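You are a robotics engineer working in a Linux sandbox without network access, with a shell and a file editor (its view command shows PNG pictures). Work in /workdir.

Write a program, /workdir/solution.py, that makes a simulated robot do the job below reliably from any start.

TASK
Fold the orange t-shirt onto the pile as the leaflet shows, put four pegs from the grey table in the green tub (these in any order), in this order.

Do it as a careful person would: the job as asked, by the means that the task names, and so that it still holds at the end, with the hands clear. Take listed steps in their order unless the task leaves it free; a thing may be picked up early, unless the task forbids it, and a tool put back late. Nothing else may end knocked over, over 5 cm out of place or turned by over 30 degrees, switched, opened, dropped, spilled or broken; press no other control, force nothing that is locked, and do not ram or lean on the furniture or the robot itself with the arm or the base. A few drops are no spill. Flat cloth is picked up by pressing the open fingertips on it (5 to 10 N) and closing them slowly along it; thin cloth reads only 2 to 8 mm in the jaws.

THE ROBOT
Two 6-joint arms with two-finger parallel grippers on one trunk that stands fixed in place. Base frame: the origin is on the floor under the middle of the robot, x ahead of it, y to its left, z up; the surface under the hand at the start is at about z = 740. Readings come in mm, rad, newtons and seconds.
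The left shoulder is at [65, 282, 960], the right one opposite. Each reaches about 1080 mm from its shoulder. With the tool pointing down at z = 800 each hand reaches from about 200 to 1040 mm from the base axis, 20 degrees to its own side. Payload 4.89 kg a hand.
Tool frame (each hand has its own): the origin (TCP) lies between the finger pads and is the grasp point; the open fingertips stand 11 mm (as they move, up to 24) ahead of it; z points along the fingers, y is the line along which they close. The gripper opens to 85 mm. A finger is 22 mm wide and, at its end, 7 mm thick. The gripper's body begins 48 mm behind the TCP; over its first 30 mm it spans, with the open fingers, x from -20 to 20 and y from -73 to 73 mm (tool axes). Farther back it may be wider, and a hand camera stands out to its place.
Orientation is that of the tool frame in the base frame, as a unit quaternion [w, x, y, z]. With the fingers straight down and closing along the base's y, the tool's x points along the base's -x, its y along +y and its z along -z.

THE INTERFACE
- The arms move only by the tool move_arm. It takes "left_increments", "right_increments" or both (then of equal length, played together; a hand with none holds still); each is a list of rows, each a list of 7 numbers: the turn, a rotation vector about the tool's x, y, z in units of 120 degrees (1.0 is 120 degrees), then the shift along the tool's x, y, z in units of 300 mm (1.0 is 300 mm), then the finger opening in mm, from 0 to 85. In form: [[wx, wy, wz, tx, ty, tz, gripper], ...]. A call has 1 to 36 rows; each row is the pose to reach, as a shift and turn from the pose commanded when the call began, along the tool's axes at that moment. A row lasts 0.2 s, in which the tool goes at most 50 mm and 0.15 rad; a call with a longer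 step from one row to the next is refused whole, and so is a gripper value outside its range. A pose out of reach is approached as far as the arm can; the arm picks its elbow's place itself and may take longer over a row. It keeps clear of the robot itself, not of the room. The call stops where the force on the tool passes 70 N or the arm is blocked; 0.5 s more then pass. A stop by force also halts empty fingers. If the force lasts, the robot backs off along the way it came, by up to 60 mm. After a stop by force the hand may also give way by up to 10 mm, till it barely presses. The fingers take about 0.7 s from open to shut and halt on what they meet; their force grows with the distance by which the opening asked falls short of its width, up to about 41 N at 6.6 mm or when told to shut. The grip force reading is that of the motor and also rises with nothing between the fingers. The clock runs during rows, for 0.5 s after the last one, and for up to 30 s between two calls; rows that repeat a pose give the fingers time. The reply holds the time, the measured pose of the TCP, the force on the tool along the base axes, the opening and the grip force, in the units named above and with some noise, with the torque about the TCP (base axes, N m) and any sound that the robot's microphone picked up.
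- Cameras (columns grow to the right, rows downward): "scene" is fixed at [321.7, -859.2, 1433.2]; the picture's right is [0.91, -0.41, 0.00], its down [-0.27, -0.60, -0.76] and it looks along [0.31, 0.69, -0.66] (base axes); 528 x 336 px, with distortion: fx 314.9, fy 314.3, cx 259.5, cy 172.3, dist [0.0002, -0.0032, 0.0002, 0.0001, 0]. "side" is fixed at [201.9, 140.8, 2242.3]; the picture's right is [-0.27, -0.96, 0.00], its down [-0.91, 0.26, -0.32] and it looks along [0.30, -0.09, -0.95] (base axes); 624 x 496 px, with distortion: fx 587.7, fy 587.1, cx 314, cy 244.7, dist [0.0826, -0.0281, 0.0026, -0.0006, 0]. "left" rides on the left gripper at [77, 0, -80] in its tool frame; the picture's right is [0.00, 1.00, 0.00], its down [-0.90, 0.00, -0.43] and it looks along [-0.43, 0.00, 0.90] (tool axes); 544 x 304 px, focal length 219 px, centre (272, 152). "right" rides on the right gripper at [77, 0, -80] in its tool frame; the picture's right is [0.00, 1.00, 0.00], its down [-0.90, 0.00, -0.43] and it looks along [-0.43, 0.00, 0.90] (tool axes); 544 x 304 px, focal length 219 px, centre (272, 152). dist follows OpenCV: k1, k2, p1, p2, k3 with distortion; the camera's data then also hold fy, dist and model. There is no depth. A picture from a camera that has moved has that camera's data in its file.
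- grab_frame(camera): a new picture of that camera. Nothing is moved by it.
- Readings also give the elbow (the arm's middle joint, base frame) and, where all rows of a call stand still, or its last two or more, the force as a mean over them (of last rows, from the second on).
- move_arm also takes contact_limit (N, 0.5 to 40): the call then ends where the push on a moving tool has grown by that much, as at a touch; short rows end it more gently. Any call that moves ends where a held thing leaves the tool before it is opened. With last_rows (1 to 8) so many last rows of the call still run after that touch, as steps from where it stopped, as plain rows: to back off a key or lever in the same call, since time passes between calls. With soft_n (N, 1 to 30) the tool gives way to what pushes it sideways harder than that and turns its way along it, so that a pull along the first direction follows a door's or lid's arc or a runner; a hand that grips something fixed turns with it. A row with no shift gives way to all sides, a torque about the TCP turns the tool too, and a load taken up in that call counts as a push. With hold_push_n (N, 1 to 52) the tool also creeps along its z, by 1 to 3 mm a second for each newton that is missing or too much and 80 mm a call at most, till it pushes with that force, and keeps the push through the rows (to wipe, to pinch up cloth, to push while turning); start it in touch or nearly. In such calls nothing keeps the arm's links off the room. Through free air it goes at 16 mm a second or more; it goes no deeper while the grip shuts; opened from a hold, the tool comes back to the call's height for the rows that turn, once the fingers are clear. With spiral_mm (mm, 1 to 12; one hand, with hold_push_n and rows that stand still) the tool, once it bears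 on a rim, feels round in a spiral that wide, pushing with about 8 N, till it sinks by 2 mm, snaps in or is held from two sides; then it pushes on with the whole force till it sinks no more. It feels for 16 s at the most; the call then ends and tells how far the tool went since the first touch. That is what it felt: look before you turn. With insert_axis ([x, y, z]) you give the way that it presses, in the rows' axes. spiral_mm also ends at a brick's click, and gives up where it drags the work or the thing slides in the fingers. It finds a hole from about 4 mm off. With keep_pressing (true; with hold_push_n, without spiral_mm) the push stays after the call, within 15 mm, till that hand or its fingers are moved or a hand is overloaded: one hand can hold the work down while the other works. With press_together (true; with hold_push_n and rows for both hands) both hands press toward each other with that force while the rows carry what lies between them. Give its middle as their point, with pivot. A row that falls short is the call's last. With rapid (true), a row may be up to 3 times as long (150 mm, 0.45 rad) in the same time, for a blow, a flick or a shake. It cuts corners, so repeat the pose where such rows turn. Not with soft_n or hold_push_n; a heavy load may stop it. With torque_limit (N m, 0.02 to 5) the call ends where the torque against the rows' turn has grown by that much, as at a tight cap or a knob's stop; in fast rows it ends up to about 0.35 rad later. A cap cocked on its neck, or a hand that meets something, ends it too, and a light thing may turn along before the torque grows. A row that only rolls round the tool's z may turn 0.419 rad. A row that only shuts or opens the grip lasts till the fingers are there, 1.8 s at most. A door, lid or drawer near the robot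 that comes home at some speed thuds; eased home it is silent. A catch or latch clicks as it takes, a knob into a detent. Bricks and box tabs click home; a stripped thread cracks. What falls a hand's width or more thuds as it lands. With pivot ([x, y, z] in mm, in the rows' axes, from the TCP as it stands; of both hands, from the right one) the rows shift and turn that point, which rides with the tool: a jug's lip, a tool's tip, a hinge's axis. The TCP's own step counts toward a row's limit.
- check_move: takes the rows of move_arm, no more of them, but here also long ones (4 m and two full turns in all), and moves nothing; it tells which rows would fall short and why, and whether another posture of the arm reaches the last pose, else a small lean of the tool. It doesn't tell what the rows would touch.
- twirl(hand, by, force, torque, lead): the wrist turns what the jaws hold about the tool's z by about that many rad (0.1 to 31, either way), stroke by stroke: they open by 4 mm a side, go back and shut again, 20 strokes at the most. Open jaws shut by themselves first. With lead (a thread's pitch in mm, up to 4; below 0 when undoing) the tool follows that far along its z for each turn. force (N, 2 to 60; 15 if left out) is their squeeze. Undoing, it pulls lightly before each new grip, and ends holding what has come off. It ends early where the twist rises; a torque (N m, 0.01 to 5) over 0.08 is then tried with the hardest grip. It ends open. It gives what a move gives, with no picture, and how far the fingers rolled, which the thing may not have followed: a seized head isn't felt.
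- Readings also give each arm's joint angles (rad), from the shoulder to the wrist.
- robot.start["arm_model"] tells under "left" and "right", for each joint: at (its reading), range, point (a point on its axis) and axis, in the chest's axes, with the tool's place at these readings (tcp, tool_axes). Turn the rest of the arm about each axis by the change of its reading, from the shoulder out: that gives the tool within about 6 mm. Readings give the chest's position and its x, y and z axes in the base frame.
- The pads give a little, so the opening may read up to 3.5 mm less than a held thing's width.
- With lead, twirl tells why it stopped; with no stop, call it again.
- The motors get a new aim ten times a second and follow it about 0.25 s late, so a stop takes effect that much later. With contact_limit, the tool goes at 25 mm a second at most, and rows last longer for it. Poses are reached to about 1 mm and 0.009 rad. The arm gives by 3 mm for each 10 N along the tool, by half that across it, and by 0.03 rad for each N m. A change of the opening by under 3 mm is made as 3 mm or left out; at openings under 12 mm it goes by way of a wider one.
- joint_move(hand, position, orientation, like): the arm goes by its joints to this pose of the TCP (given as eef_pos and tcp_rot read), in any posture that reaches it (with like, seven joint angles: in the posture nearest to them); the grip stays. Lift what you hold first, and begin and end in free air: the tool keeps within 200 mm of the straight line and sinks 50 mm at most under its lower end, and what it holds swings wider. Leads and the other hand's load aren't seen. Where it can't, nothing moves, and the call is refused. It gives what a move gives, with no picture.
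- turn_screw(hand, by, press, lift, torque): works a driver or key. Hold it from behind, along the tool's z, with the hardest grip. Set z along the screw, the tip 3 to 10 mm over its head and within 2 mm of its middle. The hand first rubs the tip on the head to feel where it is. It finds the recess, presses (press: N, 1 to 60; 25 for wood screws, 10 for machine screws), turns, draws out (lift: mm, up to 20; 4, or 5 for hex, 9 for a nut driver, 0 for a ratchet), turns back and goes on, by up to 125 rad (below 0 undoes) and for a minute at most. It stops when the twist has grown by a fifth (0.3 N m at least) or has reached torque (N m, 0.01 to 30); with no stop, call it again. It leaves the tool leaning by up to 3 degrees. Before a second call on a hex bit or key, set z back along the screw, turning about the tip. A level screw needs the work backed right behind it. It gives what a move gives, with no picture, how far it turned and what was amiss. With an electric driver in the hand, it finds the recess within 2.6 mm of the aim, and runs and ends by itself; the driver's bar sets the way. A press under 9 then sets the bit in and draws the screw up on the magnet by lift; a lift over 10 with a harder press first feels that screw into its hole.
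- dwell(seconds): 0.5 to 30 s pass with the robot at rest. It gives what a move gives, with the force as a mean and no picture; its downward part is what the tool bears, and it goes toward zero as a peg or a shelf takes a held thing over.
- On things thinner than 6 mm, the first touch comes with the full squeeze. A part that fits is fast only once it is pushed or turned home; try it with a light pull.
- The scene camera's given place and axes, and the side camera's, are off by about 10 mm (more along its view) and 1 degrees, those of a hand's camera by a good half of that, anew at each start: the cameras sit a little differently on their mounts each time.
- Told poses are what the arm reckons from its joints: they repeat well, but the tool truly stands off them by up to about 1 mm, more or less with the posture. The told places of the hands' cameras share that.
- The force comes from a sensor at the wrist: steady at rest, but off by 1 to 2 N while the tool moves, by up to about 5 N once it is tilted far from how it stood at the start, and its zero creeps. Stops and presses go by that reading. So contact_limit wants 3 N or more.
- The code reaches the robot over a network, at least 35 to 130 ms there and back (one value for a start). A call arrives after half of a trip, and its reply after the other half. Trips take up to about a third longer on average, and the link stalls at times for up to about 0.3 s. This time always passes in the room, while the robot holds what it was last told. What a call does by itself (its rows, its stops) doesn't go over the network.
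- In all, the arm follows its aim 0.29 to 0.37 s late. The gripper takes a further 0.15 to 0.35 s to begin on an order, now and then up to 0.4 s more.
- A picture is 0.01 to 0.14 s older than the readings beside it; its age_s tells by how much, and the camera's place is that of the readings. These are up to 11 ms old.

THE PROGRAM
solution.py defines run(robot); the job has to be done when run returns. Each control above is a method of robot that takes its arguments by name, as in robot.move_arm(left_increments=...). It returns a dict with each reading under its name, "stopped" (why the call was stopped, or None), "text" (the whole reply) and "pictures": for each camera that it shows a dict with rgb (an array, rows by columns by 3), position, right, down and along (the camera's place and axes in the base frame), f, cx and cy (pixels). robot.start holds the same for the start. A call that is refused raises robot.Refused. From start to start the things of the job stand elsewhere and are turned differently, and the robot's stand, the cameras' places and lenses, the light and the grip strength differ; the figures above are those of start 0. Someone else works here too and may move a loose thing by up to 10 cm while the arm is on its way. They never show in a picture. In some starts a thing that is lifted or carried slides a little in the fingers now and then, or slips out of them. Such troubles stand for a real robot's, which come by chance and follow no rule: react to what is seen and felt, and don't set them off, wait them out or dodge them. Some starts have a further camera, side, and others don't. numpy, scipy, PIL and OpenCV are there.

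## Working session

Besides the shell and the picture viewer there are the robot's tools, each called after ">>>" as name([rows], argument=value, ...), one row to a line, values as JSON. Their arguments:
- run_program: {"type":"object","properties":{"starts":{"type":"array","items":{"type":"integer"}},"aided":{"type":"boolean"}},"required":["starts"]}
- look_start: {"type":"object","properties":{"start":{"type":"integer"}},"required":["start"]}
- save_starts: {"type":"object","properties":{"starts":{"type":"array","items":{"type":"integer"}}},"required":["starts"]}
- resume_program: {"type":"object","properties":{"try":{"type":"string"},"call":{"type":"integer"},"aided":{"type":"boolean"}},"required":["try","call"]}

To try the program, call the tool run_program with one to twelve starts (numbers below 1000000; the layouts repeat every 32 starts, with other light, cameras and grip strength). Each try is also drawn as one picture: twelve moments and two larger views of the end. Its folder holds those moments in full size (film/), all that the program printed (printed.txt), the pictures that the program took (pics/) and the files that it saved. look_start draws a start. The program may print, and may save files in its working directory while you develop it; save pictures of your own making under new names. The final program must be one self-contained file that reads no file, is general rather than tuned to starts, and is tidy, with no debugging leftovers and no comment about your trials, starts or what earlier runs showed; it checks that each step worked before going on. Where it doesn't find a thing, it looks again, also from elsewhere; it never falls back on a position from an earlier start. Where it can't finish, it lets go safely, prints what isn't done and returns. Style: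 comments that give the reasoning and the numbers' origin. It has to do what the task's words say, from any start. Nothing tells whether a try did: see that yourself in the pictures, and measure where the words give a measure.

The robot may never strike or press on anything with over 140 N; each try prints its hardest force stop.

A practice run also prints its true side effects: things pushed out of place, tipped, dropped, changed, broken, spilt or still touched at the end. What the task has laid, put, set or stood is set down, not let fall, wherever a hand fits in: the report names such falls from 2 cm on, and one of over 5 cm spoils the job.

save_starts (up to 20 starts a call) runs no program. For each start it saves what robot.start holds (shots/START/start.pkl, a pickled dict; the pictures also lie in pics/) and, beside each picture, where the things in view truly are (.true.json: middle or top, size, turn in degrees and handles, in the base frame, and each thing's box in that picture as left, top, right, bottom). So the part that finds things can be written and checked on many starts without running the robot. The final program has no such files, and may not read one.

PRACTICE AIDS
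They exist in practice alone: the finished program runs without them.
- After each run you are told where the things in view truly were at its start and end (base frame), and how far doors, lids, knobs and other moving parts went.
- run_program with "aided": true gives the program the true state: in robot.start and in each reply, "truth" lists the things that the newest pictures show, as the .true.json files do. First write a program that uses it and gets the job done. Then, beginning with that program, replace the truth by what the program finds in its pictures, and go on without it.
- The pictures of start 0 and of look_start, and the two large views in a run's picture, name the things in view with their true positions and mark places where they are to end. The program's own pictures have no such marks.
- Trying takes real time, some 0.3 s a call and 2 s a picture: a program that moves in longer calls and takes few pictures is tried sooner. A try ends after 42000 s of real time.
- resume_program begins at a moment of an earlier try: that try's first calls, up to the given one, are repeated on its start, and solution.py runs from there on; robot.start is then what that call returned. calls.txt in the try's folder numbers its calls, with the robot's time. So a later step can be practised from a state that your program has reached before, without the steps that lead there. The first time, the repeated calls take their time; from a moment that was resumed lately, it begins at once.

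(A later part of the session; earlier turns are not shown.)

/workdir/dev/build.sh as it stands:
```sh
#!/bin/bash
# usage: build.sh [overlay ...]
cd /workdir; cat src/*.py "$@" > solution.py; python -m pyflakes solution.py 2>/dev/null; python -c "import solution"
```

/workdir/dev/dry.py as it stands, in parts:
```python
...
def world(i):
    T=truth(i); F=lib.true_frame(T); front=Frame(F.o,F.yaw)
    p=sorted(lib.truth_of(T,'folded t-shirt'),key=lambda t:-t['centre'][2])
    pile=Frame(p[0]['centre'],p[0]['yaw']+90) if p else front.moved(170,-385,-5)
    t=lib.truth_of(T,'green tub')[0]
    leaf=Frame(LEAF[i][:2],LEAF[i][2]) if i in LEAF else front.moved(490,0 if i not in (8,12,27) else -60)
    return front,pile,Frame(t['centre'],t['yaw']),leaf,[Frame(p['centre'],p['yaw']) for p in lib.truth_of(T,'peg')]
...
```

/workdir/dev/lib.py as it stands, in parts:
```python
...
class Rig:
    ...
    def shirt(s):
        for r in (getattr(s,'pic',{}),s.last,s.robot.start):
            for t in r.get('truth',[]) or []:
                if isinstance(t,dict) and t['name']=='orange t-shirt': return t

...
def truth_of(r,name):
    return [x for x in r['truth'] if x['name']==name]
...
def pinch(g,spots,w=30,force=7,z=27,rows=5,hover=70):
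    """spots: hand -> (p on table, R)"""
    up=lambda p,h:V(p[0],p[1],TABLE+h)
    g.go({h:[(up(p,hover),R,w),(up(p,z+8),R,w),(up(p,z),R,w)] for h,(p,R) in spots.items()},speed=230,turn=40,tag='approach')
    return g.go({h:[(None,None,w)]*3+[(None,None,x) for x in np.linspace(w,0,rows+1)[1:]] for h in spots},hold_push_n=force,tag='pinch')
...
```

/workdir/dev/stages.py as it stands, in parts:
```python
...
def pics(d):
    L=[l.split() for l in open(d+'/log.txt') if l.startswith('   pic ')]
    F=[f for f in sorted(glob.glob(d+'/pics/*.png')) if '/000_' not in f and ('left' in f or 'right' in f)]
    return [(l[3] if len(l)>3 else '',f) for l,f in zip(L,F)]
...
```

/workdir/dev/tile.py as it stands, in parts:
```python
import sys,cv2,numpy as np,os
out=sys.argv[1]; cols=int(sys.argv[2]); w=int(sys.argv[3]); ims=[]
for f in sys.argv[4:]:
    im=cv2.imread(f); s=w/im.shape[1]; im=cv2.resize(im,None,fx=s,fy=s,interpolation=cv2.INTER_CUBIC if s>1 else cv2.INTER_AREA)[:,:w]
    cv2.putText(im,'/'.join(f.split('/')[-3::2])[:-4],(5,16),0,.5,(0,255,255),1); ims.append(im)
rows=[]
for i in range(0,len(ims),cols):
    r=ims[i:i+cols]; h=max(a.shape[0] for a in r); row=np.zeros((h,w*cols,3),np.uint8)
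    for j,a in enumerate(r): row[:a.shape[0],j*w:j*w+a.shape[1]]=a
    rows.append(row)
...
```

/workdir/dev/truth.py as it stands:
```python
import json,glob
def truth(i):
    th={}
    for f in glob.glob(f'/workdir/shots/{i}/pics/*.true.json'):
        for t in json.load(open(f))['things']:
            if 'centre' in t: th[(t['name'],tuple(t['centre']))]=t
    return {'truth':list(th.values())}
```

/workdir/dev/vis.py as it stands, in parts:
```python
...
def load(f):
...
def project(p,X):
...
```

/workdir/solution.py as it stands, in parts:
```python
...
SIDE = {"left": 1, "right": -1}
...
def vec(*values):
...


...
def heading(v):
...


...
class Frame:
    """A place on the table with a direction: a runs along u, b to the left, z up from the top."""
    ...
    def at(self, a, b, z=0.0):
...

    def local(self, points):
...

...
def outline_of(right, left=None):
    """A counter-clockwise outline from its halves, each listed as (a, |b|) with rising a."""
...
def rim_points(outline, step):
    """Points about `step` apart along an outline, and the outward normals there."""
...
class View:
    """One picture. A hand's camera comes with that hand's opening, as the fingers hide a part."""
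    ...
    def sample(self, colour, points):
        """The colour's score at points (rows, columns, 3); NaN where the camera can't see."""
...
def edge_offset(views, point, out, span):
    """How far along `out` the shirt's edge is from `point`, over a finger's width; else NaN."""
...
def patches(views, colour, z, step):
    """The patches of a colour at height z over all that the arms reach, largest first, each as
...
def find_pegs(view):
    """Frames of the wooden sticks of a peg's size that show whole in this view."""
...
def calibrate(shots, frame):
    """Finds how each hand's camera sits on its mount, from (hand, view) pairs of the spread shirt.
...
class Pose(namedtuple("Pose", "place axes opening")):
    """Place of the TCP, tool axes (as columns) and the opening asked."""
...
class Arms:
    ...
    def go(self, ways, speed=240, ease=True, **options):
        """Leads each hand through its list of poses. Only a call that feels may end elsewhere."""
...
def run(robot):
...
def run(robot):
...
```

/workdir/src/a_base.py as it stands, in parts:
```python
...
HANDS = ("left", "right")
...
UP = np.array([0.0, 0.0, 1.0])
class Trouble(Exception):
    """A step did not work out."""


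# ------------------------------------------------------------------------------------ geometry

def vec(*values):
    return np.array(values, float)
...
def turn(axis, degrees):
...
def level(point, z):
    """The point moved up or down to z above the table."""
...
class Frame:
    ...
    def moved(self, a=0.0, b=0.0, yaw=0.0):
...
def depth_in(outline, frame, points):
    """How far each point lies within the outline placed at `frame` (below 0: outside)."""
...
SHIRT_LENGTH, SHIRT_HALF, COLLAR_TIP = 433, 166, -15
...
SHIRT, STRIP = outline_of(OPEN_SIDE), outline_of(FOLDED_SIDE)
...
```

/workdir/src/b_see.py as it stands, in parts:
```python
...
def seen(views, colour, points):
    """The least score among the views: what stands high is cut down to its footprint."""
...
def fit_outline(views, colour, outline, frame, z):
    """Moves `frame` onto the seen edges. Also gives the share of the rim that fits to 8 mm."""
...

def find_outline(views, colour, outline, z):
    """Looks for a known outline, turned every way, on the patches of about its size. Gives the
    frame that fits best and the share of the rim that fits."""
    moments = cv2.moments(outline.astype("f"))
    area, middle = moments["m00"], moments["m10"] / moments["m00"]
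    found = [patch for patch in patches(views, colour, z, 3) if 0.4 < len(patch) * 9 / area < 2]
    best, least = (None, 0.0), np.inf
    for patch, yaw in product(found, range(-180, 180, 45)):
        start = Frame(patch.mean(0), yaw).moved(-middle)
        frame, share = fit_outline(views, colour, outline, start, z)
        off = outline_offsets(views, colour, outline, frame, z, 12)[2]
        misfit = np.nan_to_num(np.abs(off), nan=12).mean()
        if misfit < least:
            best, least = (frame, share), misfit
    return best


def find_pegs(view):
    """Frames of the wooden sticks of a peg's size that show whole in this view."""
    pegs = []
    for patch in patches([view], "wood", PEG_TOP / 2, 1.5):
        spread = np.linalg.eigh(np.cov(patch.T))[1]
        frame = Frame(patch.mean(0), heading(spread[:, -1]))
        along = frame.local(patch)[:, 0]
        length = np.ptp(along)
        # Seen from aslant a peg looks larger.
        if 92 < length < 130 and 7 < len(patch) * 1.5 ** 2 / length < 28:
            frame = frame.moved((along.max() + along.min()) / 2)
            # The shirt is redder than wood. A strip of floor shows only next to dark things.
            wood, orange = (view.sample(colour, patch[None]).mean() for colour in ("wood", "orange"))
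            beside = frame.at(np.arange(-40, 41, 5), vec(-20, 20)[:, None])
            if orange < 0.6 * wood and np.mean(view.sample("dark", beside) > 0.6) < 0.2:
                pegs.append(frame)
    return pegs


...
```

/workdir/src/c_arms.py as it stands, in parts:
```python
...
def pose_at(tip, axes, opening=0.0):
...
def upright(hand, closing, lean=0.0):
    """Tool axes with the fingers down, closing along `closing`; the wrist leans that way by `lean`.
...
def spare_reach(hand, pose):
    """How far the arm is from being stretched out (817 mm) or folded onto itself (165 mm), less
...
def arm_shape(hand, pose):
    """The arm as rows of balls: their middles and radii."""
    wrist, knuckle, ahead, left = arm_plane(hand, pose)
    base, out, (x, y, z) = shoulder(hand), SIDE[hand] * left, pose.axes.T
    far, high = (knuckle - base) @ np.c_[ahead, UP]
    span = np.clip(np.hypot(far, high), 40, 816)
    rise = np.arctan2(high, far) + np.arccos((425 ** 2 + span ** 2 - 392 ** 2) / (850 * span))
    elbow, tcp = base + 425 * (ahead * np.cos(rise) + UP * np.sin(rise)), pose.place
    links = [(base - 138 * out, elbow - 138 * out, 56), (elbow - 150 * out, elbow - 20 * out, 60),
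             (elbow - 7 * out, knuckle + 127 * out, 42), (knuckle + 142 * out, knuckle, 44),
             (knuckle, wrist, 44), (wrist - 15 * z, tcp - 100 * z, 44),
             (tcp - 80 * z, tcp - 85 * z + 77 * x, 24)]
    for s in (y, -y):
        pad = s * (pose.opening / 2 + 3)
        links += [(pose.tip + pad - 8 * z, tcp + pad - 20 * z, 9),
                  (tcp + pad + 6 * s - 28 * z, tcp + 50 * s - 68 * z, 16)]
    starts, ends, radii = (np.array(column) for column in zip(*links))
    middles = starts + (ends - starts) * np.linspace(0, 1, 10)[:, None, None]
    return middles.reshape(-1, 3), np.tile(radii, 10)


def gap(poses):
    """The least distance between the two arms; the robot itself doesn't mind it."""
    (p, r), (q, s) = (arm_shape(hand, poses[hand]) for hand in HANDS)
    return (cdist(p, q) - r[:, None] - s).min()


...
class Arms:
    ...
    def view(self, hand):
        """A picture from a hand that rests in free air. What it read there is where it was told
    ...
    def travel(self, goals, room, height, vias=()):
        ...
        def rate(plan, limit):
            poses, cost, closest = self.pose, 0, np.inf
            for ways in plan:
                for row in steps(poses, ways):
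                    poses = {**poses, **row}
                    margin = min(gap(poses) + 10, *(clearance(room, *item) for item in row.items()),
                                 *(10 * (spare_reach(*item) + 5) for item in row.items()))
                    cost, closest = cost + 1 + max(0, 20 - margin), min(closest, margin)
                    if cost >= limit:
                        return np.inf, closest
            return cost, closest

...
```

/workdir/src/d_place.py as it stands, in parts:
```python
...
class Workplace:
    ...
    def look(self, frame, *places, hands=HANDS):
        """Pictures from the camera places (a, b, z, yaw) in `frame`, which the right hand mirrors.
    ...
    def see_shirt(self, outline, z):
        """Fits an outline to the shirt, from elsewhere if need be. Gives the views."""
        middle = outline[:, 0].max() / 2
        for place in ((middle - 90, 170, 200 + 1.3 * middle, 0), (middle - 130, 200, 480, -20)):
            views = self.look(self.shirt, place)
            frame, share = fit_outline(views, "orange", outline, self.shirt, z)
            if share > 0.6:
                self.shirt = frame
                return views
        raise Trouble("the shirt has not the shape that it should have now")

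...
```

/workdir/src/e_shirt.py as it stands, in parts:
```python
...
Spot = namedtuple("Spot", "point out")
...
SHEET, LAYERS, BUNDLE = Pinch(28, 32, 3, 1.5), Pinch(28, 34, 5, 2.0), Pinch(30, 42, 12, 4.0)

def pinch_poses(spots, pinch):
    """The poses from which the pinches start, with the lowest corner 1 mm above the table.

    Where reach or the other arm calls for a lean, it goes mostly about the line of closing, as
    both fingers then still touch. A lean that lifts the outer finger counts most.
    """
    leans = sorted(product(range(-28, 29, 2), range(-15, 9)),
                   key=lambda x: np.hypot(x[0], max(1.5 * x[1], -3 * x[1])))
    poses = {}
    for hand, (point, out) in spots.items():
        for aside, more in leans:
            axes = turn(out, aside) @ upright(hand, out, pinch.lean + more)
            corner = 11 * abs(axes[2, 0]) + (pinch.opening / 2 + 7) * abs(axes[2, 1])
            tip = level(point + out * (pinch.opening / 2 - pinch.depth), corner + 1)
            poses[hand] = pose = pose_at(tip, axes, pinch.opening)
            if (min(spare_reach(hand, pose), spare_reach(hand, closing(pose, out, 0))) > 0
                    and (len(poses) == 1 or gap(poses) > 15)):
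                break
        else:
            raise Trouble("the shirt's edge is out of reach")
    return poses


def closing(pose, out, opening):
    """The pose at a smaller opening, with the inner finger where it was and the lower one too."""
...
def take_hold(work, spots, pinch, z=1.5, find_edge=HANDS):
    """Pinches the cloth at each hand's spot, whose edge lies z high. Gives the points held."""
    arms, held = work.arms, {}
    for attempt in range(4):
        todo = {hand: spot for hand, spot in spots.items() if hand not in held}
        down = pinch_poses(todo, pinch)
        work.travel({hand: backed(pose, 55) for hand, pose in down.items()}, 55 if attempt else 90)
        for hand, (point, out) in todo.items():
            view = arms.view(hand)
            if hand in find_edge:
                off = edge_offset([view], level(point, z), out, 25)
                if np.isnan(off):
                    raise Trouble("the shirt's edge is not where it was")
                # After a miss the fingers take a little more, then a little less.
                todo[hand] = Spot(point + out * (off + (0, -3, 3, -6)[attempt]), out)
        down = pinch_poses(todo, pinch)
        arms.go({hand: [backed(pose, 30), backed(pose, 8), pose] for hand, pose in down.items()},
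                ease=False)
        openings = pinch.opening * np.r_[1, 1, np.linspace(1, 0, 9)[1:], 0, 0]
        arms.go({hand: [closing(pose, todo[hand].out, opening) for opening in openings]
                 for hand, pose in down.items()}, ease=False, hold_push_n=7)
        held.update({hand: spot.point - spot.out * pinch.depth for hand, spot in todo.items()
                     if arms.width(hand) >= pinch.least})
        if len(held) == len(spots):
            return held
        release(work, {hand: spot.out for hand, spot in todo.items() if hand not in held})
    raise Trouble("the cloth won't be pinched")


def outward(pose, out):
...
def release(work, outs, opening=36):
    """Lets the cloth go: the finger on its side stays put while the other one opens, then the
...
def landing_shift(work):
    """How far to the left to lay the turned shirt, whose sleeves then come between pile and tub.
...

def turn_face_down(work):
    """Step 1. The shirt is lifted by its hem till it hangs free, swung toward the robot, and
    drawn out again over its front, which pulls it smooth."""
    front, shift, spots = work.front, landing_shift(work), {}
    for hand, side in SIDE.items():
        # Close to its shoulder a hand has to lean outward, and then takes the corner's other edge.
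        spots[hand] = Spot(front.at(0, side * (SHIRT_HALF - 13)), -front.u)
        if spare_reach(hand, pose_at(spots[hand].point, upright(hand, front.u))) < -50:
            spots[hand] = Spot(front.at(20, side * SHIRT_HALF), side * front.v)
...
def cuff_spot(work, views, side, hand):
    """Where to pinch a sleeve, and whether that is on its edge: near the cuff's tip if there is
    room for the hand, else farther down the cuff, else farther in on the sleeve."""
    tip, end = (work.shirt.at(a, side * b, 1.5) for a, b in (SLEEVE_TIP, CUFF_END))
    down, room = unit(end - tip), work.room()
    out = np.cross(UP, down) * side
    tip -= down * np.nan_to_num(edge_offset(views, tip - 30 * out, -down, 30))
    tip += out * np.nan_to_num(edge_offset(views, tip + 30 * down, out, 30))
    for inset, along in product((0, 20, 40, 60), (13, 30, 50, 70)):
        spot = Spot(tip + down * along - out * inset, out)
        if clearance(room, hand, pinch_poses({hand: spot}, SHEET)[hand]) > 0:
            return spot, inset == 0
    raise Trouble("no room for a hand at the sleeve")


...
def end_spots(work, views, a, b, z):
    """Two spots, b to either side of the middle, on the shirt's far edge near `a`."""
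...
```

```bash
cd /workdir; sed -n '/^269.2/,$p' runs/012_start8/log.txt | grep -v "look_round" | sed 's/move_peg.//; s/travel.travel/tr/' | cut -c1-150 | head -12;  grep -B3 -A1 let_go runs/012_start21/log.txt | cut -c1-150 | head -8; python - <<'E'
import sys; sys.path[:0]=['.','dev']
from stages import pics
import subprocess
fs=[]
for s in (8,21):
    L=open(f'runs/012_start{s}/log.txt').read().split('\n'); k=[i for i,l in enumerate(L) if 'let_go' in l][0]
    n=int(L[k-1].split()[1]); fs.append(pics(f'runs/012_start{s}')[n-1][1])
print(fs); subprocess.run(['python','dev/tile.py','/tmp/t.png','2','544']+fs)
import solution as S, vis, numpy as np
for f in fs:
    v=S.View(vis.load(f),60)
    for patch in S.patches([v],'wood',8,1.5):
        spread = np.linalg.eigh(np.cov(patch.T))[1]; fr=S.Frame(patch.mean(0), S.heading(spread[:, -1])); L=np.ptp(fr.local(patch)[:,0])
        print(patch.mean(0).round(),L,len(patch)*2.25/L,[v.sample(c,patch[None]).mean() for c in('wood','orange')],np.mean(v.sample('dark',fr.at(np.arange(-40, 41, 5), S.vec(-20, 20)[:, None]))>.6))
E
```

```text
269.2 2158s pass_on.pick_peg.tr r tip[ 832 -506   76] err[-0.4 -0.5  0.5] w59.5 f[0 0 1]  
   pic 53 right pass_on.pick_peg
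270.7 2162s pass_on.pick_peg r tip[ 834 -505   24] err[-0.2  0.4 -0.1] w39.6 f[0 0 1]  
272.3 2165s pass_on.pick_peg r tip[ 834 -505    1] err[-0.1  0.3 -0.5] w39.6 f[0 0 0]  
274.4 2170s pass_on.pick_peg r tip[ 834 -505    0] err[0.  0.  0.2] w16.1 f[0 0 1]  
275.6 2174s pass_on.pick_peg r tip[ 834 -505   45] err[-0.2  0.3 -0.1] w16.1 f[0 0 0]  
279.4 2187s pass_on.carry_peg.travel r tip[ 497 -110   15] err[-0.6  0.  -0.1] w16.1 f[0 0 1]  
281.0 2192s pass_on.set_down r tip[ 497 -109    1] err[-0.3  0.3  6.9] w16.1 f[0 0 1] stopped in row 1 (right hand): the force on the tool changed by 
283.7 2198s pass_on.set_down r tip[ 497 -109  110] err[ 0.  -0.1  0.4] w26.4 f[0 0 0]  
286.6 2204s pass_on.stand_by.tr r tip[ 541 -388  220] err[ 0.2 -0.5  0.2] w60.5 f[0 1 0]  
291.0 2213s put_in_tub.pick_peg.tr l tip[ 497 -110   76] err[-0.1 -0.4 -0.5] w60.5 f[1 1 0]  
   pic 54 left put_in_tub.pick_peg
303.5 2222s move_peg.stand_by.travel.travel l tip[639 421 220] err[0.7 1.  1.6] w60.3 f[0 0 0]  
306.5 2228s move_peg.pass_on.pick_peg.travel.travel r tip[ 526 -637   76] err[-0.   2.5 -4.4] w60.3 f[0 1 0]  
   pic 63 right move_peg.pass_on.pick_peg
308.0 2232s let_go l tip[639 421 220] err[0.7 1.2 1.6] w60.3 f[-1  0  1]  
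309.7 2235s let_go r tip[ 526 -634  150] err[-0.7 -0.7  0. ] w60.3 f[ 0  1 -1]  
312.5 2241s look_round.look.travel.travel l tip[624 461 365] err[1.1 0.6 1.3] w85.3 f[0 0 0] r tip[ 660 -379  365] err[-0.7 -1.8  2.1] w85.3 f[ 0 -1  
['runs/012_start8/pics/205_right.png', 'runs/012_start21/pics/208_right.png']
[ 995. -847.  748.] 169.13412542952753 46.78683252066233 [np.float32(0.55850345), np.float32(0.27583107)] 0.0
[ 932. -793.  748.] 77.07270835818366 24.230366880596417 [np.float32(0.5430931), np.float32(0.2766395)] 0.0
[ 533. -416.  748.] 33.95543099028016 18.885049645918485 [np.float32(1.0934701), np.float32(1.0184212)] 0.11764705882352941
```

View /tmp/t.png

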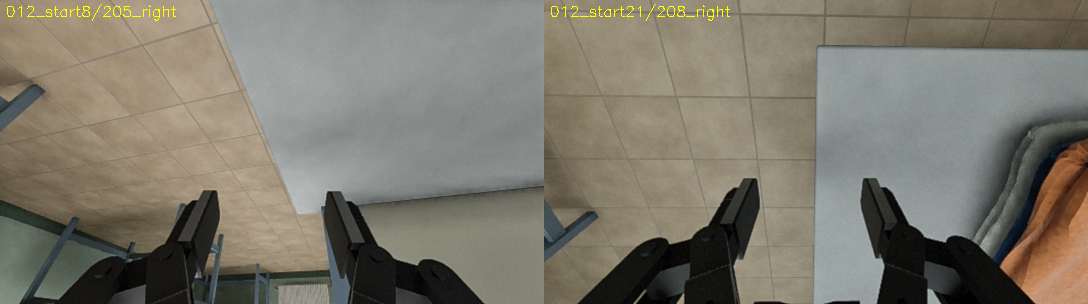

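```bash
cd /workdir; cat > /tmp/pg.py <<'E'
import sys; sys.path[:0]=['.','dev']
from stages import pics
import solution as S, vis, numpy as np, lib
from truth import truth
T=[];F=[]
for s in (0,2,6,8,10,11,16,21):
    pegs=[np.array(p['centre']) for p in lib.truth_of(truth(s),'peg')]; tub=np.array(lib.truth_of(truth(s),'green tub')[0]['centre'])
    for w,f in pics(f'runs/012_start{s}'):
        if 'look_round' not in w and 'pick_peg' not in w: continue
        v=S.View(vis.load(f),85 if 'look' in w else 60)
        for fr in S.find_pegs(v):
            core=fr.at(np.arange(-45,46,3),S.vec(-4,0,4)[:,None],8); ring=S.rim_points(S.outline_of([(-70,24),(70,24)]),6)[0]; ring=fr.at(*ring.T,0)[None]
            c=v.sample('wood',core); r=v.sample('wood',ring)
            x=(np.nanmean(c),np.nanmedian(r),np.nanmean(r>.3),np.isnan(r).mean())
            if np.linalg.norm(fr.origin-tub)<70: continue
            ok=min(np.linalg.norm((p-fr.origin)[:2]) for p in pegs)<25 or 'pick_peg' in w
            (T if ok else F).append(x)
            if not ok: print(s,f[-14:],fr.origin.round(),np.round(x,2))
print(len(T)); print(np.percentile(T,[0,5,50,95,100],axis=0).round(2))
E
python /tmp/pg.py
```

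```text
0 /020_right.png [ 903. -808.  740.] [0.53 0.49 0.56 0.44]
6 /024_right.png [ 787. -751.  740.] [0.51 0.48 0.6  0.  ]
6 /024_right.png [ 897. -754.  740.] [0.51 0.45 0.45 0.21]
8 /027_right.png [1032. -673.  740.] [ 0.55 -0.08  0.03  0.6 ]
8 /111_right.png [1032. -672.  740.] [ 0.59 -0.05  0.05  0.58]
21 /193_right.png [ 520. -646.  740.] [0.52 0.43 0.55 0.  ]
152
[[ 0.72 -0.42  0.    0.  ]
 [ 0.81 -0.27  0.    0.  ]
 [ 1.03 -0.05  0.    0.  ]
 [ 1.2   0.02  0.15  0.25]
 [ 1.29  0.04  0.39  0.42]]
```

```bash
cd /workdir; python - <<'E'
import cv2,glob,numpy as np
ims=[]
for s in (0,8,16,21):
    f=sorted(glob.glob(f'runs/012_start{s}/film/*'))[-1]; im=cv2.imread(f); i=im.astype(int)
    m=((i[...,2]-i[...,1]>45)&(i[...,2]-i[...,0]>70)).astype('u1'); n,l,st,c=cv2.connectedComponentsWithStats(m); k=1+st[1:,4].argmax(); x,y=c[k]; r=int(max(st[k,2:4])*.7)
    ims.append(cv2.resize(cv2.getRectSubPix(im,(2*r,2*r),(x,y+5)),(380,380),interpolation=cv2.INTER_CUBIC))
cv2.imwrite('/tmp/t.png',np.hstack(ims))
E
```

```text
(no output)
```

View /tmp/t.png

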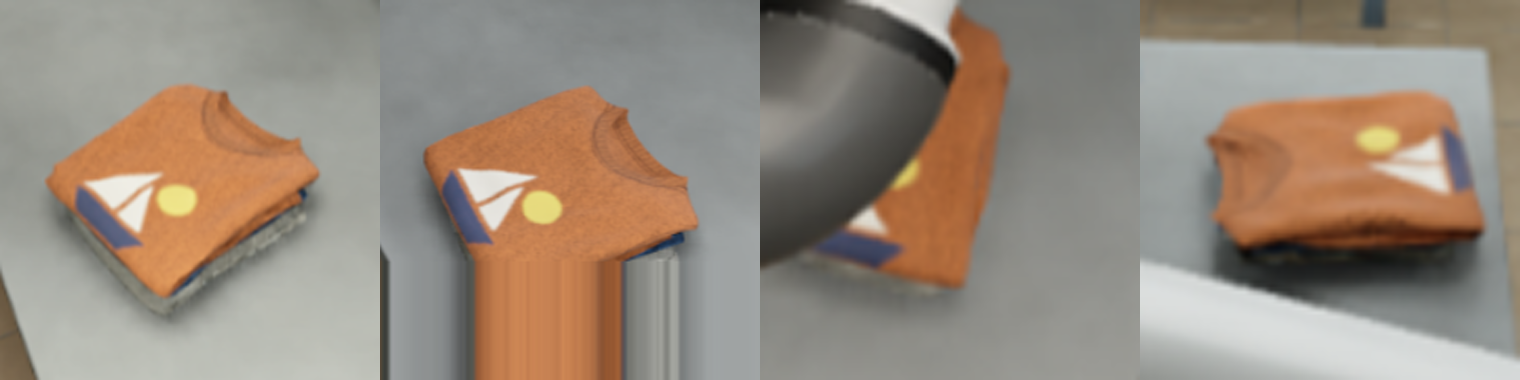

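```bash
cd /workdir; python - <<'E'
import re
def sub(f,a,b):
    s=open(f).read(); assert a in s,(f,a); open(f,'w').write(s.replace(a,b))
sub('src/c_arms.py','''             (elbow - 7 * out, knuckle + 127 * out, 42), (knuckle + 142 * out, knuckle, 44),
             (knuckle, wrist, 44), (wrist - 15 * z, tcp - 100 * z, 44),
             (tcp - 80 * z, tcp - 85 * z + 77 * x, 24)]''','''             (elbow - 7 * out, knuckle + 127 * out, 42), (knuckle + 150 * out, knuckle, 44),
             (knuckle + 0.28 * (knuckle - wrist), wrist, 42), (wrist - 31 * z, tcp - 100 * z, 42),
             (tcp - 80 * z, tcp - 85 * z + 77 * x, 24)]''')
sub('src/c_arms.py','''    """The least distance between the two arms; the robot itself doesn't mind it."""''','''    """The least distance between the two arms. At about 0 the robot goes no farther."""''')
sub('src/b_see.py','''            # The shirt is redder than wood. A strip of floor shows only next to dark things.
            wood, orange = (view.sample(colour, patch[None]).mean() for colour in ("wood", "orange"))
            beside = frame.at(np.arange(-40, 41, 5), vec(-20, 20)[:, None])
            if orange < 0.6 * wood and np.mean(view.sample("dark", beside) > 0.6) < 0.2:
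                pegs.append(frame)''','''            # The shirt is redder than wood and the floor paler. A peg has bare table beside it.
            wood, orange = (view.sample(hue, patch[None]).mean() for hue in ("wood", "orange"))
            beside = frame.at(np.arange(-40, 41, 5), vec(-20, 20)[:, None])
            bare = (view.sample("wood", beside) < 0.3) & (view.sample("dark", beside) < 0.6)
            if wood > 0.65 and orange < 0.6 * wood and bare.mean() > 0.6:
                pegs.append(frame)''')
E
dev/build.sh; python /tmp/pg.py; python - <<'E'
import sys; sys.path[:0]=['/tmp','/workdir']
import numpy as np, solution as S
exec(open('/tmp/an3.py').read().split('def parts')[0])
print(np.percentile([S.gap(q) for q,h in Q],[0,10,50,90,98,100]).round())
E
cat dev/dryall.sh; time dev/dryall.sh
```

```text
138
[[ 0.72 -0.42  0.    0.  ]
 [ 0.84 -0.26  0.    0.  ]
 [ 1.03 -0.05  0.    0.  ]
 [ 1.2   0.02  0.    0.21]
 [ 1.29  0.04  0.39  0.39]]
[-42.  -9.  -2.   0.   6.  26.]
#!/bin/bash
cd /workdir; export OMP_NUM_THREADS=1 OPENBLAS_NUM_THREADS=1
L=${@:-$(seq 0 31)}; echo $L | tr ' ' '\n' | xargs -P2 -n2 python dev/dry.py > /tmp/dry.txt 2>&1; sort -n /tmp/dry.txt | cut -c1-330
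0 108 {'gap': (9, 'fold_side.take_hold.travel.travel')} shift35 aside1 Pr10 []
1 108 {'roll': (8, 'lay_on_pi.slide_off'), 'gap': (5, 'fold_side.take_hold.travel.travel')} 0r12/-1 shift0 2r4/4 aside0 Pr10 []
2 117 {'gap': (10, 'misfit_on.look.travel.travel')} shift-0 aside1 Pl15 []
3 108 {'gap': (9, 'fold_side.take_hold.travel.travel')} shift-0 aside1 []
4 117 {'gap': (10, 'fold_side.take_hold'), 'laylean': -53, 'far': -150} shift-0 2r4/7 aside1 Pl14 []
5 108 {'gap': (10, 'fold_side.take_hold.travel.travel')} shift0 2r6/9 3l-2/-5 aside1 []
6 109 {'roll': (15, 'lay_on_pi.slide_off'), 'gap': (1, 'misfit_on.look.travel.travel')} 0r6/-2 shift-20 2r2/4 aside1 Pr15 []
7 108 {'gap': (9, 'fold_side.take_hold.travel.travel')} shift15 2r4/6 aside1 []
8 117 {'gap': (8, 'fold_side.take_hold.travel.travel')} shift-35 aside0 Pl21 []
9 108 {'gap': (8, 'fold_side.take_hold.travel.travel')} shift40 3r-4/4 aside1 []
10 109 {'gap': (10, 'fold_side.take_hold.travel.travel'), 'laylean': -47} shift-30 2r2/8 aside1 Pr15 []
11 109 {'roll': (10, 'lay_on_pi.slide_off'), 'gap': (7, 'look_roun.look.travel.travel'), 'laylean': -53, 'far': -93} 0r18/3 shift7 2l12/-3 2r2/5 aside80 []
12 139 {'gap': (9, 'fold_side.take_hold.travel.travel')} shift25 aside1 ['Not all pegs are in the tub: 3 went in and 0 lie on the table.']
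13 108 {'gap': (9, 'misfit_on.look.travel.travel')} shift25 aside1 Pr15 []
14 117 {'gap': (10, 'fold_side.take_hold')} shift0 2r4/7 aside0 Pl15 []
15 117 {'room': (3, 'pass_on.pick_peg'), 'gap': (8, 'fold_side.take_hold.travel.travel')} shift65 1l2/-6 3r-6/3 aside1 Pl20 []
16 108 {'gap': (9, 'fold_side.take_hold')} shift-0 3r-12/2 aside0 []
17 108 {'gap': (8, 'fold_side.take_hold.travel.travel')} shift20 aside1 []
18 108 {'gap': (9, 'fold_side.take_hold.travel.travel')} shift-0 2r2/4 aside1 Pr42 []
19 109 {'gap': (6, 'fold_side.take_hold.travel.travel')} shift5 aside1 []
20 109 {'room': (0, 'put_in_tu.pick_peg.travel.travel'), 'gap': (11, 'misfit_on.look.travel.travel')} shift45 aside0 []
21 108 {'room': (3, 'fold_side.take_hold')} shift-20 3l-10/-3 3r-16/-2 aside1 []
22 117 {'gap': (8, 'fold_side.take_hold.travel.travel')} shift-20 aside1 Pl10 []
23 109 {'room': (1, 'fold_side.take_hold')} shift-20 3l-2/-5 3r-20/-0 aside0 []
24 108 {} shift10 3r-24/-1 aside0 Pr35 []
25 109 {} 0l6/2 shift-0 aside0 []
26 108 {'gap': (8, 'fold_side.take_hold'), 'laylean': -55, 'far': -73} shift-35 2r4/4 aside51 Pr10 []
27 117 {'gap': (8, 'fold_side.take_hold.travel.travel')} shift5 aside0 Pl15 []
28 108 {'gap': (5, 'fold_side.take_hold.travel.travel')} shift30 aside1 []
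29 109 {} shift-5 aside1 Pr14 []
30 109 {'room': (1, 'fold_side.take_hold'), 'gap': (6, 'fold_side.take_hold.travel.travel')} shift-5 aside1 Pr15 []
31 24 {} shift0 ["The shirt is not on the pile and the pegs are not in the tub: the shirt's edge is out of reach."]
real	5m25.505s
user	9m49.725s
sys	0m6.543s
```

```bash
cd /workdir; cat > dev/sub.py <<'E'
def sub(f,a,b):
    f='/workdir/src/'+f; s=open(f).read(); assert s.count(a)==1,(f,s.count(a),a[:80]); open(f,'w').write(s.replace(a,b))
def subdef(f,name,new):
    """replace a top-level def/class (up to the next top-level statement)"""
    import re
    f='/workdir/src/'+f; s=open(f).read(); m=re.search(r'^(def|class) '+name+r'\b.*?(?=^\S|\Z)',s,re.S|re.M); assert m,name
    tail='\n\n\n' if m.end()<len(s) else '\n'
    open(f,'w').write(s[:m.start()]+(new.strip('\n')+tail if new else '')+s[m.end():])
E
python - <<'E'
import sys; sys.path.insert(0,'dev')
from sub import *
subdef('c_arms.py','eased','''
def shortfalls(poses, others):
    """How far the poses (hand: pose) are out of reach, and how far the arms are within 22 mm of
    each other. A hand without a pose is as in `others`, if it is there."""
    both = {**others, **poses}
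    margins = [spare_reach(*item) for item in poses.items()]
    return np.minimum(0, margins + [0.4 * (gap(both) - 22) if len(both) == 2 else 0])


def eased(goals, others):
    """The goals, leaned about their fingertips as little as it takes to have no shortfalls."""

    def leaned(x):
        leans = Rotation.from_rotvec(np.c_[x.reshape(-1, 2), np.zeros(len(goals))], degrees=True)
        return {hand: pose_at(pose.tip, lean @ pose.axes, pose.opening)
                for (hand, pose), lean in zip(goals.items(), leans.as_matrix())}

    def faults(x):
        return np.r_[x / 10, shortfalls(leaned(x), others)]

    if not shortfalls(goals, others).any():
        return goals
    # The search starts from the poses as asked or from upright ones, whichever is less amiss.
    righted = np.degrees([np.cross(UP, pose.axes[:, 2])[:2] for pose in goals.values()]).ravel()
    x = min(0 * righted, righted, key=lambda x: np.linalg.norm(faults(x)))
    return leaned(least_squares(faults, x, max_nfev=40, ftol=1e-3).x)
''')
sub('c_arms.py','min(gap(poses) + 10, *(','min(2 * gap(poses) - 20, *(')
subdef('e_shirt.py','pinch_poses','''
def pinch_poses(spots, pinch, others):
    """The poses from which the pinches start, with the lowest corner 1 mm above the table.

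    Where reach or the other arm calls for a lean, it goes mostly about the line of closing, as
    both fingers then still touch. A lean that lifts the outer finger counts most.
    """

    def leaned(x):
        poses = {}
        for (hand, (point, out)), (aside, more) in zip(spots.items(), x.reshape(-1, 2)):
            axes = turn(out, aside) @ upright(hand, out, pinch.lean + more)
            corner = 11 * abs(axes[2, 0]) + (pinch.opening / 2 + 7) * abs(axes[2, 1])
            tip = level(point + out * (pinch.opening / 2 - pinch.depth), corner + 1)
            poses[hand] = pose_at(tip, axes, pinch.opening)
        return poses

    def amiss(x):
        poses = leaned(x)
        shut = {hand: closing(pose, spots[hand].out, 0) for hand, pose in poses.items()}
        return np.minimum(shortfalls(poses, others), shortfalls(shut, others))

    def faults(x):
        return np.r_[x[::2] / 10, np.maximum(x[1::2] / 6, -x[1::2] / 3), amiss(x)]

    x = least_squares(faults, np.zeros(2 * len(spots)), max_nfev=60).x
    if amiss(x).min() < -5:
        raise Trouble("the shirt's edge is out of reach")
    return leaned(x)
''')
s=open('src/e_shirt.py').read().replace('pinch_poses(todo, pinch)','pinch_poses(todo, pinch, arms.pose)').replace('pinch_poses({hand: spot}, SHEET)','pinch_poses({hand: spot}, SHEET, {})'); open('src/e_shirt.py','w').write(s)
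E
dev/build.sh; time dev/dryall.sh 0 1 4 6 10 11 21 24 26 31
```

```text
0 109 {} shift35 2r1/4 aside1 Pr10 []
1 109 {'roll': (8, 'lay_on_pi.slide_off')} 0r11/-1 shift0 2l-1/3 2r5/4 aside0 Pr10 []
4 118 {'laylean': -53, 'far': -150} shift-0 2l-2/1 2r5/6 aside1 Pl14 []
6 44 {'roll': (12, 'lay_on_pi.slide_off'), 'gap': (-3, 'lay_on_pi.slide_off')} 0r6/-3 shift-20 2r3/4 aside1 ['The shirt is not on the pile and the pegs are not in the tub: no free way for the arm.']
10 109 {'laylean': -47} shift-30 2l1/0 2r1/5 aside1 Pr15 []
11 110 {'roll': (11, 'lay_on_pi.slide_off'), 'laylean': -53, 'far': -93} 0r17/3 shift7 2l14/-2 2r4/5 aside80 []
21 110 {'room': (3, 'fold_side.take_hold')} shift-20 2l4/2 2r1/6 3l-9/-3 3r-19/-1 aside1 []
24 108 {} shift10 3r-25/0 aside0 Pr35 []
26 109 {'laylean': -55, 'far': -73} shift-35 2l-3/2 2r4/4 aside51 Pr10 []
31 110 {'laylean': -52, 'far': -66} shift0 2l7/1 2r3/8 aside40 []
real	1m38.918s
user	2m42.156s
sys	0m1.954s
```

```bash
cd /workdir; cat > /tmp/so.py <<'E'
import sys; sys.path[:0]=['/workdir','/workdir/dev']
import numpy as np, solution as S, dry
from solution import *
for i in (1,2,6,19,28):
    front,pile,*_=dry.world(i); print(i,pile.origin.round(),round(pile.yaw))
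    def P(h,a,z=54,b=None): return pose_at(pile.at(a,b if b is not None else SIDE[h]*70,z),upright(h,pile.u),30)
    for name,g in dict(end={'left':P('left',-85),'right':P('right',-85)},both={'left':P('left',-150),'right':P('right',-150)},rfirst={'left':P('left',-85),'right':P('right',-150)},lfirst={'left':P('left',-150),'right':P('right',-85)},
       splay={'left':P('left',-150,b=100),'right':P('right',-150,b=-100)},ronly={'right':P('right',-150)},rmid={'right':P('right',-150,b=0)}).items():
        e=eased(g,{}); print('  ',name,round(gap(g)) if len(g)>1 else '',round(gap(e)) if len(g)>1 else '',[(np.degrees(np.arcsin(-p.axes[:,2]@pile.axes[:,:2])).round().tolist(),round(spare_reach(h,p))) for h,p in e.items()])
E
python /tmp/so.py
```

```text
1 [ 422. -546.  740.] 9
   end -29 22 [([7.0, 10.0], 0), ([1.0, 0.0], 80)]
   both -62 22 [([23.0, 10.0], 0), ([1.0, 0.0], 38)]
   rfirst -10 22 [([8.0, 10.0], 0), ([1.0, 0.0], 38)]
   lfirst -57 22 [([21.0, 10.0], 0), ([3.0, -1.0], 93)]
   splay -68 22 [([22.0, 6.0], 12), ([-1.0, -0.0], 61)]
   ronly   [([0.0, 0.0], 37)]
   rmid   [([2.0, -2.0], 0)]
2 [ 420. -458.  740.] -9
   end 24 24 [([0.0, 0.0], 60), ([0.0, 0.0], 6)]
   both -7 22 [([6.0, 3.0], 92), ([10.0, -2.0], 0)]
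   rfirst 40 39 [([0.0, 0.0], 60), ([10.0, -4.0], 0)]
   lfirst -15 22 [([4.0, 6.0], 106), ([-1.0, -2.0], 6)]
   splay 5 22 [([4.0, 1.0], 114), ([8.0, -3.0], 0)]
   ronly   [([10.0, -4.0], 0)]
   rmid   [([11.0, -1.0], 0)]
6 [ 418. -466.  740.] 8
   end -9 22 [([4.0, 2.0], 44), ([-2.0, -1.0], 28)]
   both -48 22 [([16.0, 5.0], 61), ([4.0, -0.0], 0)]
   rfirst 6 22 [([4.0, 1.0], 36), ([3.0, -2.0], 0)]
   lfirst -52 22 [([15.0, 8.0], 74), ([0.0, -3.0], 44)]
   splay -42 21 [([16.0, 1.0], 70), ([6.0, 2.0], 15)]
   ronly   [([2.0, -2.0], 0)]
   rmid   [([8.0, -5.0], 0)]
19 [ 568. -348.  740.] 5
   end 44 44 [([0.0, 0.0], 86), ([0.0, 0.0], 152)]
   both 39 39 [([0.0, 0.0], 112), ([0.0, 0.0], 87)]
   rfirst 70 70 [([0.0, 0.0], 86), ([0.0, 0.0], 87)]
   lfirst 17 22 [([0.0, 1.0], 115), ([-0.0, -1.0], 152)]
   splay 83 83 [([0.0, 0.0], 140), ([0.0, 0.0], 92)]
   ronly   [([0.0, 0.0], 87)]
   rmid   [([0.0, 0.0], 86)]
28 [ 521. -309.  740.] -8
   end 56 56 [([0.0, 0.0], 152), ([0.0, 0.0], 93)]
   both 55 55 [([0.0, 0.0], 191), ([0.0, 0.0], 33)]
   rfirst 70 70 [([0.0, 0.0], 152), ([0.0, 0.0], 33)]
   lfirst 50 50 [([0.0, 0.0], 191), ([0.0, 0.0], 93)]
   splay 111 111 [([0.0, 0.0], 216), ([0.0, 0.0], 24)]
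   ronly   [([0.0, 0.0], 33)]
   rmid   [([0.0, 0.0], 62)]
```

```bash
cd /workdir; python - <<'E'
import sys; sys.path.insert(0,'dev')
from sub import *
sub('a_base.py','''    """A step did not work out."""
''','''    """A step did not work out."""


class Miss(Trouble):
    """The cloth was not taken and lies as it did, so the step can be begun again."""
''')
sub('b_see.py','def find_outline(views, colour, outline, z):','def find_outline(views, colour, outline, z, yaws=range(-180, 180, 45)):')
sub('b_see.py','product(found, range(-180, 180, 45))','product(found, yaws)')
sub('d_place.py','''        """Fits an outline to the shirt, from elsewhere if need be. Gives the views."""
        middle = outline[:, 0].max() / 2
        for place in ((middle - 90, 170, 200 + 1.3 * middle, 0), (middle - 130, 200, 480, -20)):
            views = self.look(self.shirt, place)
            frame, share = fit_outline(views, "orange", outline, self.shirt, z)
            if share > 0.6:
                self.shirt = frame
                return views
''','''        """Fits an outline to the shirt, looking from elsewhere if need be. Gives the views."""
        half = outline[:, 0].max() / 2
        middle = Frame(self.shirt.at(half, 0), self.front.yaw)
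        for place in ((-90, 170, 200 + 1.3 * half, 0), (-130, 200, 480, -20)):
            views = self.look(middle, place)
            frame, share = fit_outline(views, "orange", outline, self.shirt, z)
            if share < 0.6:
                frame, share = find_outline(views, "orange", outline, z, [self.shirt.yaw])
            if share > 0.55:
                self.shirt = frame
                return views
''')
sub('e_shirt.py','''raise Trouble("the shirt's edge is not where it was")''','''raise Miss("the shirt's edge is not where it was")''')
sub('e_shirt.py','''    raise Trouble("the cloth won't be pinched")''','''    if held:
        release(work, {hand: spots[hand].out for hand in held})
    raise Miss("the cloth won't be pinched")''')
subdef('e_shirt.py','slide_off','''
def slide_off(work, hand, frame, opening=30):
    """Lets the thick fold go. The hand draws out level, toward the robot, so that its far finger
    lays the fold down instead of lifting it. Then it makes way to its own side."""
    pose, out = work.arms.pose[hand], -frame.u
    y = outward(pose, out)
    shift = (y + 1.4 * UP * max(0, -y[2])) * opening / 2
    way = [Pose(pose.place + shift * f, pose.axes, opening) for f in (0.1, 0.3, 0.6, 1)]
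    for run, aside, z in ((8, 0, 2), (15, 0, 2), (23, 0, 2), (30, 0, 2), (38, 0, 2), (44, 0, 10),
                          (50, 5, 40), (35, 40, 80), (0, 110, 90)):
        tip = pose.tip + shift + out * run + frame.v * SIDE[hand] * aside + UP * z
        way.append(pose_at(tip, pose.axes, opening))
    work.arms.go({hand: way})
''')
subdef('e_shirt.py','turn_face_down','''
def spread(work, spots):
    """Lifts the shirt by its hem till it hangs free, swings it toward the robot and draws it out
    again over its front, which pulls it smooth. The hem ends at the far side."""
    front, shift = work.front, landing_shift(work)
    held = take_hold(work, spots, SHEET)

    def carry(*path, **options):
        ways = {hand: [] for hand in HANDS}
        for (a, z, lean, share), hand in product(path, HANDS):
            from_neck, across, _ = work.shirt.local(held[hand])
            b = np.interp(share, (0, 1), (front.local(held[hand])[1], SIDE[hand] * abs(across) + shift))
            axes = turn(front.v, lean) @ upright(hand, spots[hand].out)
            ways[hand].append(pose_at(front.at(a - SHIRT_LENGTH + from_neck, b, z), axes))
        work.arms.go(ways, **options)

    hem = front.local(work.shirt.at(SHIRT_LENGTH, 0))[0]
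    carry(((hem + 386) / 2, 200, 0, 0), (358, 370, 0, 0.5), (358, 475, 0, 1))
    # The swing is brisk, so that the sleeves fly out instead of being trodden under. The collar
    # flies 130 mm past the place where it is to lie, and must not strike the robot's stand.
    back = max(0, 290 - front.at(0, shift)[0])
    carry((8 + back, 475, 0, 1), (228 + back, 230, 0, 1), speed=640, rapid=True)
    carry((228 + back, 230, 0, 1), (390, 35, 15, 1), (430, 6, 20, 1))
    release(work, {hand: spot.out if abs(spot.out @ front.u) < 0.7 else front.u
                   for hand, spot in spots.items()})
    work.shirt = front.moved(-8, shift)


def missing_cloth(work, views):
    """The area within the spread shirt's outline, in square cm, that is not plain orange. A sleeve
    that is turned over counts, and so would the chest print."""
    grid = work.shirt.at(np.arange(0, SHIRT_LENGTH, 10)[:, None], np.arange(-260, 260, 10), 2)
    inside = depth_in(SHIRT, work.shirt, grid.reshape(-1, 3)) > 10
    return np.sum(inside & (seen(views, "orange", grid).ravel() < 0.5))


def turn_face_down(work, _):
    """Step 1. If the shirt doesn't come to lie flat, it is shaken out again."""
    hem, spots = work.shirt.moved(SHIRT_LENGTH, 0, 180), {}
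    for hand, side in SIDE.items():
        # Close to its shoulder a hand has to lean outward, and then takes the corner's other edge.
        spots[hand] = Spot(hem.at(0, side * (SHIRT_HALF - 13)), -hem.u)
        if spare_reach(hand, pose_at(spots[hand].point, upright(hand, hem.u))) < -50:
            spots[hand] = Spot(hem.at(20, side * SHIRT_HALF), side * hem.v)
    spread(work, spots)
    for _ in range(2):
        views = work.see_shirt(SHIRT, 1.5)
        if missing_cloth(work, views) < 12:
            break
        spread(work, end_spots(work, views, SHIRT_LENGTH, SHIRT_HALF - 15, 1.5))
''')
E
python - <<'E'
import sys; sys.path[:0]=['/workdir','/workdir/dev']
import subprocess; subprocess.run('dev/build.sh',shell=True)
import solution as S, vis, numpy as np, dry
from stages import pics
class W: pass
for s in (0,2,6,8,10,11,16,21):
    V=[S.View(vis.load(f),85) for w,f in pics(f'runs/012_start{s}') if w.startswith('turn_face_down.see')]
    front=dry.world(s)[0]; w=W(); w.shirt,sh=S.find_outline(V,'orange',S.SHIRT,1.5,[front.yaw]); print(s,round(sh,2),S.missing_cloth(w,V),front.local(w.shirt.origin).round(),round(w.shirt.yaw-front.yaw,1))
E
```

```text
0 0.97 0 [-2. 23.  0.] 0.4
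2 0.86 0 [-2.  6.  0.] -0.5
6 0.9 17 [ -5. -16.   0.] -0.2
8 0.95 0 [ -8. -22.   0.] -0.1
10 0.77 3 [ -7. -44.   0.] 2.4
11 0.57 79 [ 21. -46.   0.] 6.0
16 0.98 0 [-12.  -7.   0.] 0.1
21 0.67 22 [ -2. -33.   0.] 2.0
```

```bash
cd /workdir; cat > dev/replay.py <<'E'
import sys; sys.path[:0]=['/workdir','/workdir/dev']
import solution as S, vis, numpy as np
from stages import pics
class Run:
    def __init__(s,d):
        s.P=pics(d); f=[(('left' if 'left' in f else 'right'),S.View(vis.load(f),85)) for w,f in s.P if w.startswith('find_shirt')]
        sh,_=S.find_outline([v for _,v in f[-8:-6]],'orange',S.SHIRT,1.5); s.shirt,s.mounts=S.calibrate(f[-6:],sh); s.front=s.shirt.moved(433,0,180)
    def views(s,key,opening=85):
        return [S.View(vis.load(f),opening,s.mounts['left' if 'left' in f else 'right']) for w,f in s.P if key in w]
E
python - <<'E'
import sys; sys.path[:0]=['/workdir','/workdir/dev']
from replay import *
for s in (0,2,6,8,10,11,16,21):
    w=Run(f'runs/012_start{s}'); V=w.views('turn_face_down.see'); front=w.front
    w.shirt,sh=S.find_outline(V,'orange',S.SHIRT,1.5,[front.yaw]); print(s,round(sh,2),S.missing_cloth(w,V),front.local(w.shirt.origin).round(),round(w.shirt.yaw-front.yaw,1))
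    V=w.views('fold_side.see')[2:4]
    if len(V)==2 and s!=11:
        fr,sh=S.fit_outline(V,'orange',S.STRIP,w.shirt,4)
        print('   strip',round(sh,2),w.shirt.local(fr.origin).round(),[[int(np.nan_to_num(94.5+S.edge_offset(V,fr.at(a,d*94.5,4),d*fr.v,30))) for a in (30,100,170,220,280,350,410)] for d in (1,-1)])
        V=w.views('fold_hem.see'); fr,sh=S.fit_outline(V,'orange',S.PACKET,fr,10)
        print('   packet',round(sh,2),[[int(np.nan_to_num(94.5+S.edge_offset(V,fr.at(a,d*94.5,10),d*fr.v,30))) for a in (30,70,110,150,190)] for d in (1,-1)],[int(214+S.edge_offset(V,fr.at(214,b,10),fr.u,30)) for b in (70,0,-70)],[int(S.edge_offset(V,fr.at(0,b,3),-fr.u,30)) for b in (70,0,-70)])
E
```

```text
0 1.0 0 [-6. 19.  0.] -0.4
   strip 0.79 [14.  7.  0.] [[94, 93, 90, 92, 91, 92, 94], [90, 93, 95, 95, 91, 84, 79]]Traceback (most recent call last):
  File "<stdin>", line 11, in <module>
ValueError: cannot convert float NaN to integer
```

```bash
cd /workdir; cat > dev/shape.py <<'E'
import sys; sys.path[:0]=['/workdir','/workdir/dev']
from replay import *
I=lambda L:' '.join('--' if np.isnan(x) else str(int(round(x))) for x in L)
for s in sys.argv[2:]:
    w=Run(f'runs/{sys.argv[1]}_start{s}'); V=w.views('turn_face_down.see')[-2:] or w.views('fold_shirt.see')[:2]; front=w.front
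    w.shirt,sh=S.find_outline(V,'orange',S.SHIRT,1.5,[front.yaw]); print(s,round(sh,2),S.missing_cloth(w,V),front.local(w.shirt.origin).round()[:2],round(w.shirt.yaw-front.yaw,1))
    A=w.views('see_shirt')
    for name,out,z in (('strip',S.STRIP,4),('packet',S.PACKET,10)):
        best=max(((S.fit_outline(A[i:i+2],'orange',out,w.shirt,z),A[i:i+2]) for i in range(0,len(A),2)),key=lambda x:x[0][1]); (fr,sh),V=best; L=out[:,0].max()
        if sh>.62: print('   ',name,round(sh,2),'|'.join(I([94.5+S.edge_offset(V,fr.at(a,d*94.5,z),d*fr.v,30) for a in np.linspace(30,L-22,6)]) for d in (1,-1)),'end',I([L+S.edge_offset(V,fr.at(L,b,z),fr.u,30) for b in (70,0,-70)]),'neck',I([S.edge_offset(V,fr.at(0,0,3),-fr.u,30)]))
E
python dev/shape.py 012 0 2 6 8 10 11 16 21
```

```text
0 1.0 0 [-6. 19.] -0.4
    strip 0.79 94 93 91 92 93 95|91 94 96 94 87 79 end 418 417 430 neck -2
    packet 0.85 93 95 95 96 96 96|93 93 95 97 97 97 end 218 -- 222 neck 3
2 0.97 0 [-7.  5.] -0.6
    strip 0.79 95 94 92 94 94 94|94 95 95 93 87 79 end 422 -- 428 neck -1
    packet 0.81 95 98 97 96 95 97|94 96 96 97 96 96 end 219 -- 223 neck 4
6 0.85 18 [ -6. -14.] -0.4
8 0.97 0 [ -8. -28.] -0.3
    strip 0.86 95 95 94 95 93 93|94 96 96 94 90 85 end 426 -- 427 neck -2
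    packet 0.82 96 98 97 96 96 97|95 99 99 98 97 97 end -- -- 220 neck 3
10 0.89 0 [ -7. -40.] 0.6
11 0.63 56 [ 19. -48.] 7.9
16 0.99 0 [-5. -3.] -0.1
    strip 0.8 91 91 89 90 90 90|86 90 90 92 87 87 end 426 423 424 neck -2
    packet 0.81 92 94 93 92 92 93|88 91 94 93 92 92 end 216 -- 222 neck 4
21 0.92 0 [ -5. -19.] 0.4
    strip 0.81 97 92 95 94 90 94|93 96 96 93 89 83 end 420 -- 427 neck 0
    packet 0.79 95 96 96 95 96 97|94 95 97 98 97 97 end 229 -- 221 neck 4
```

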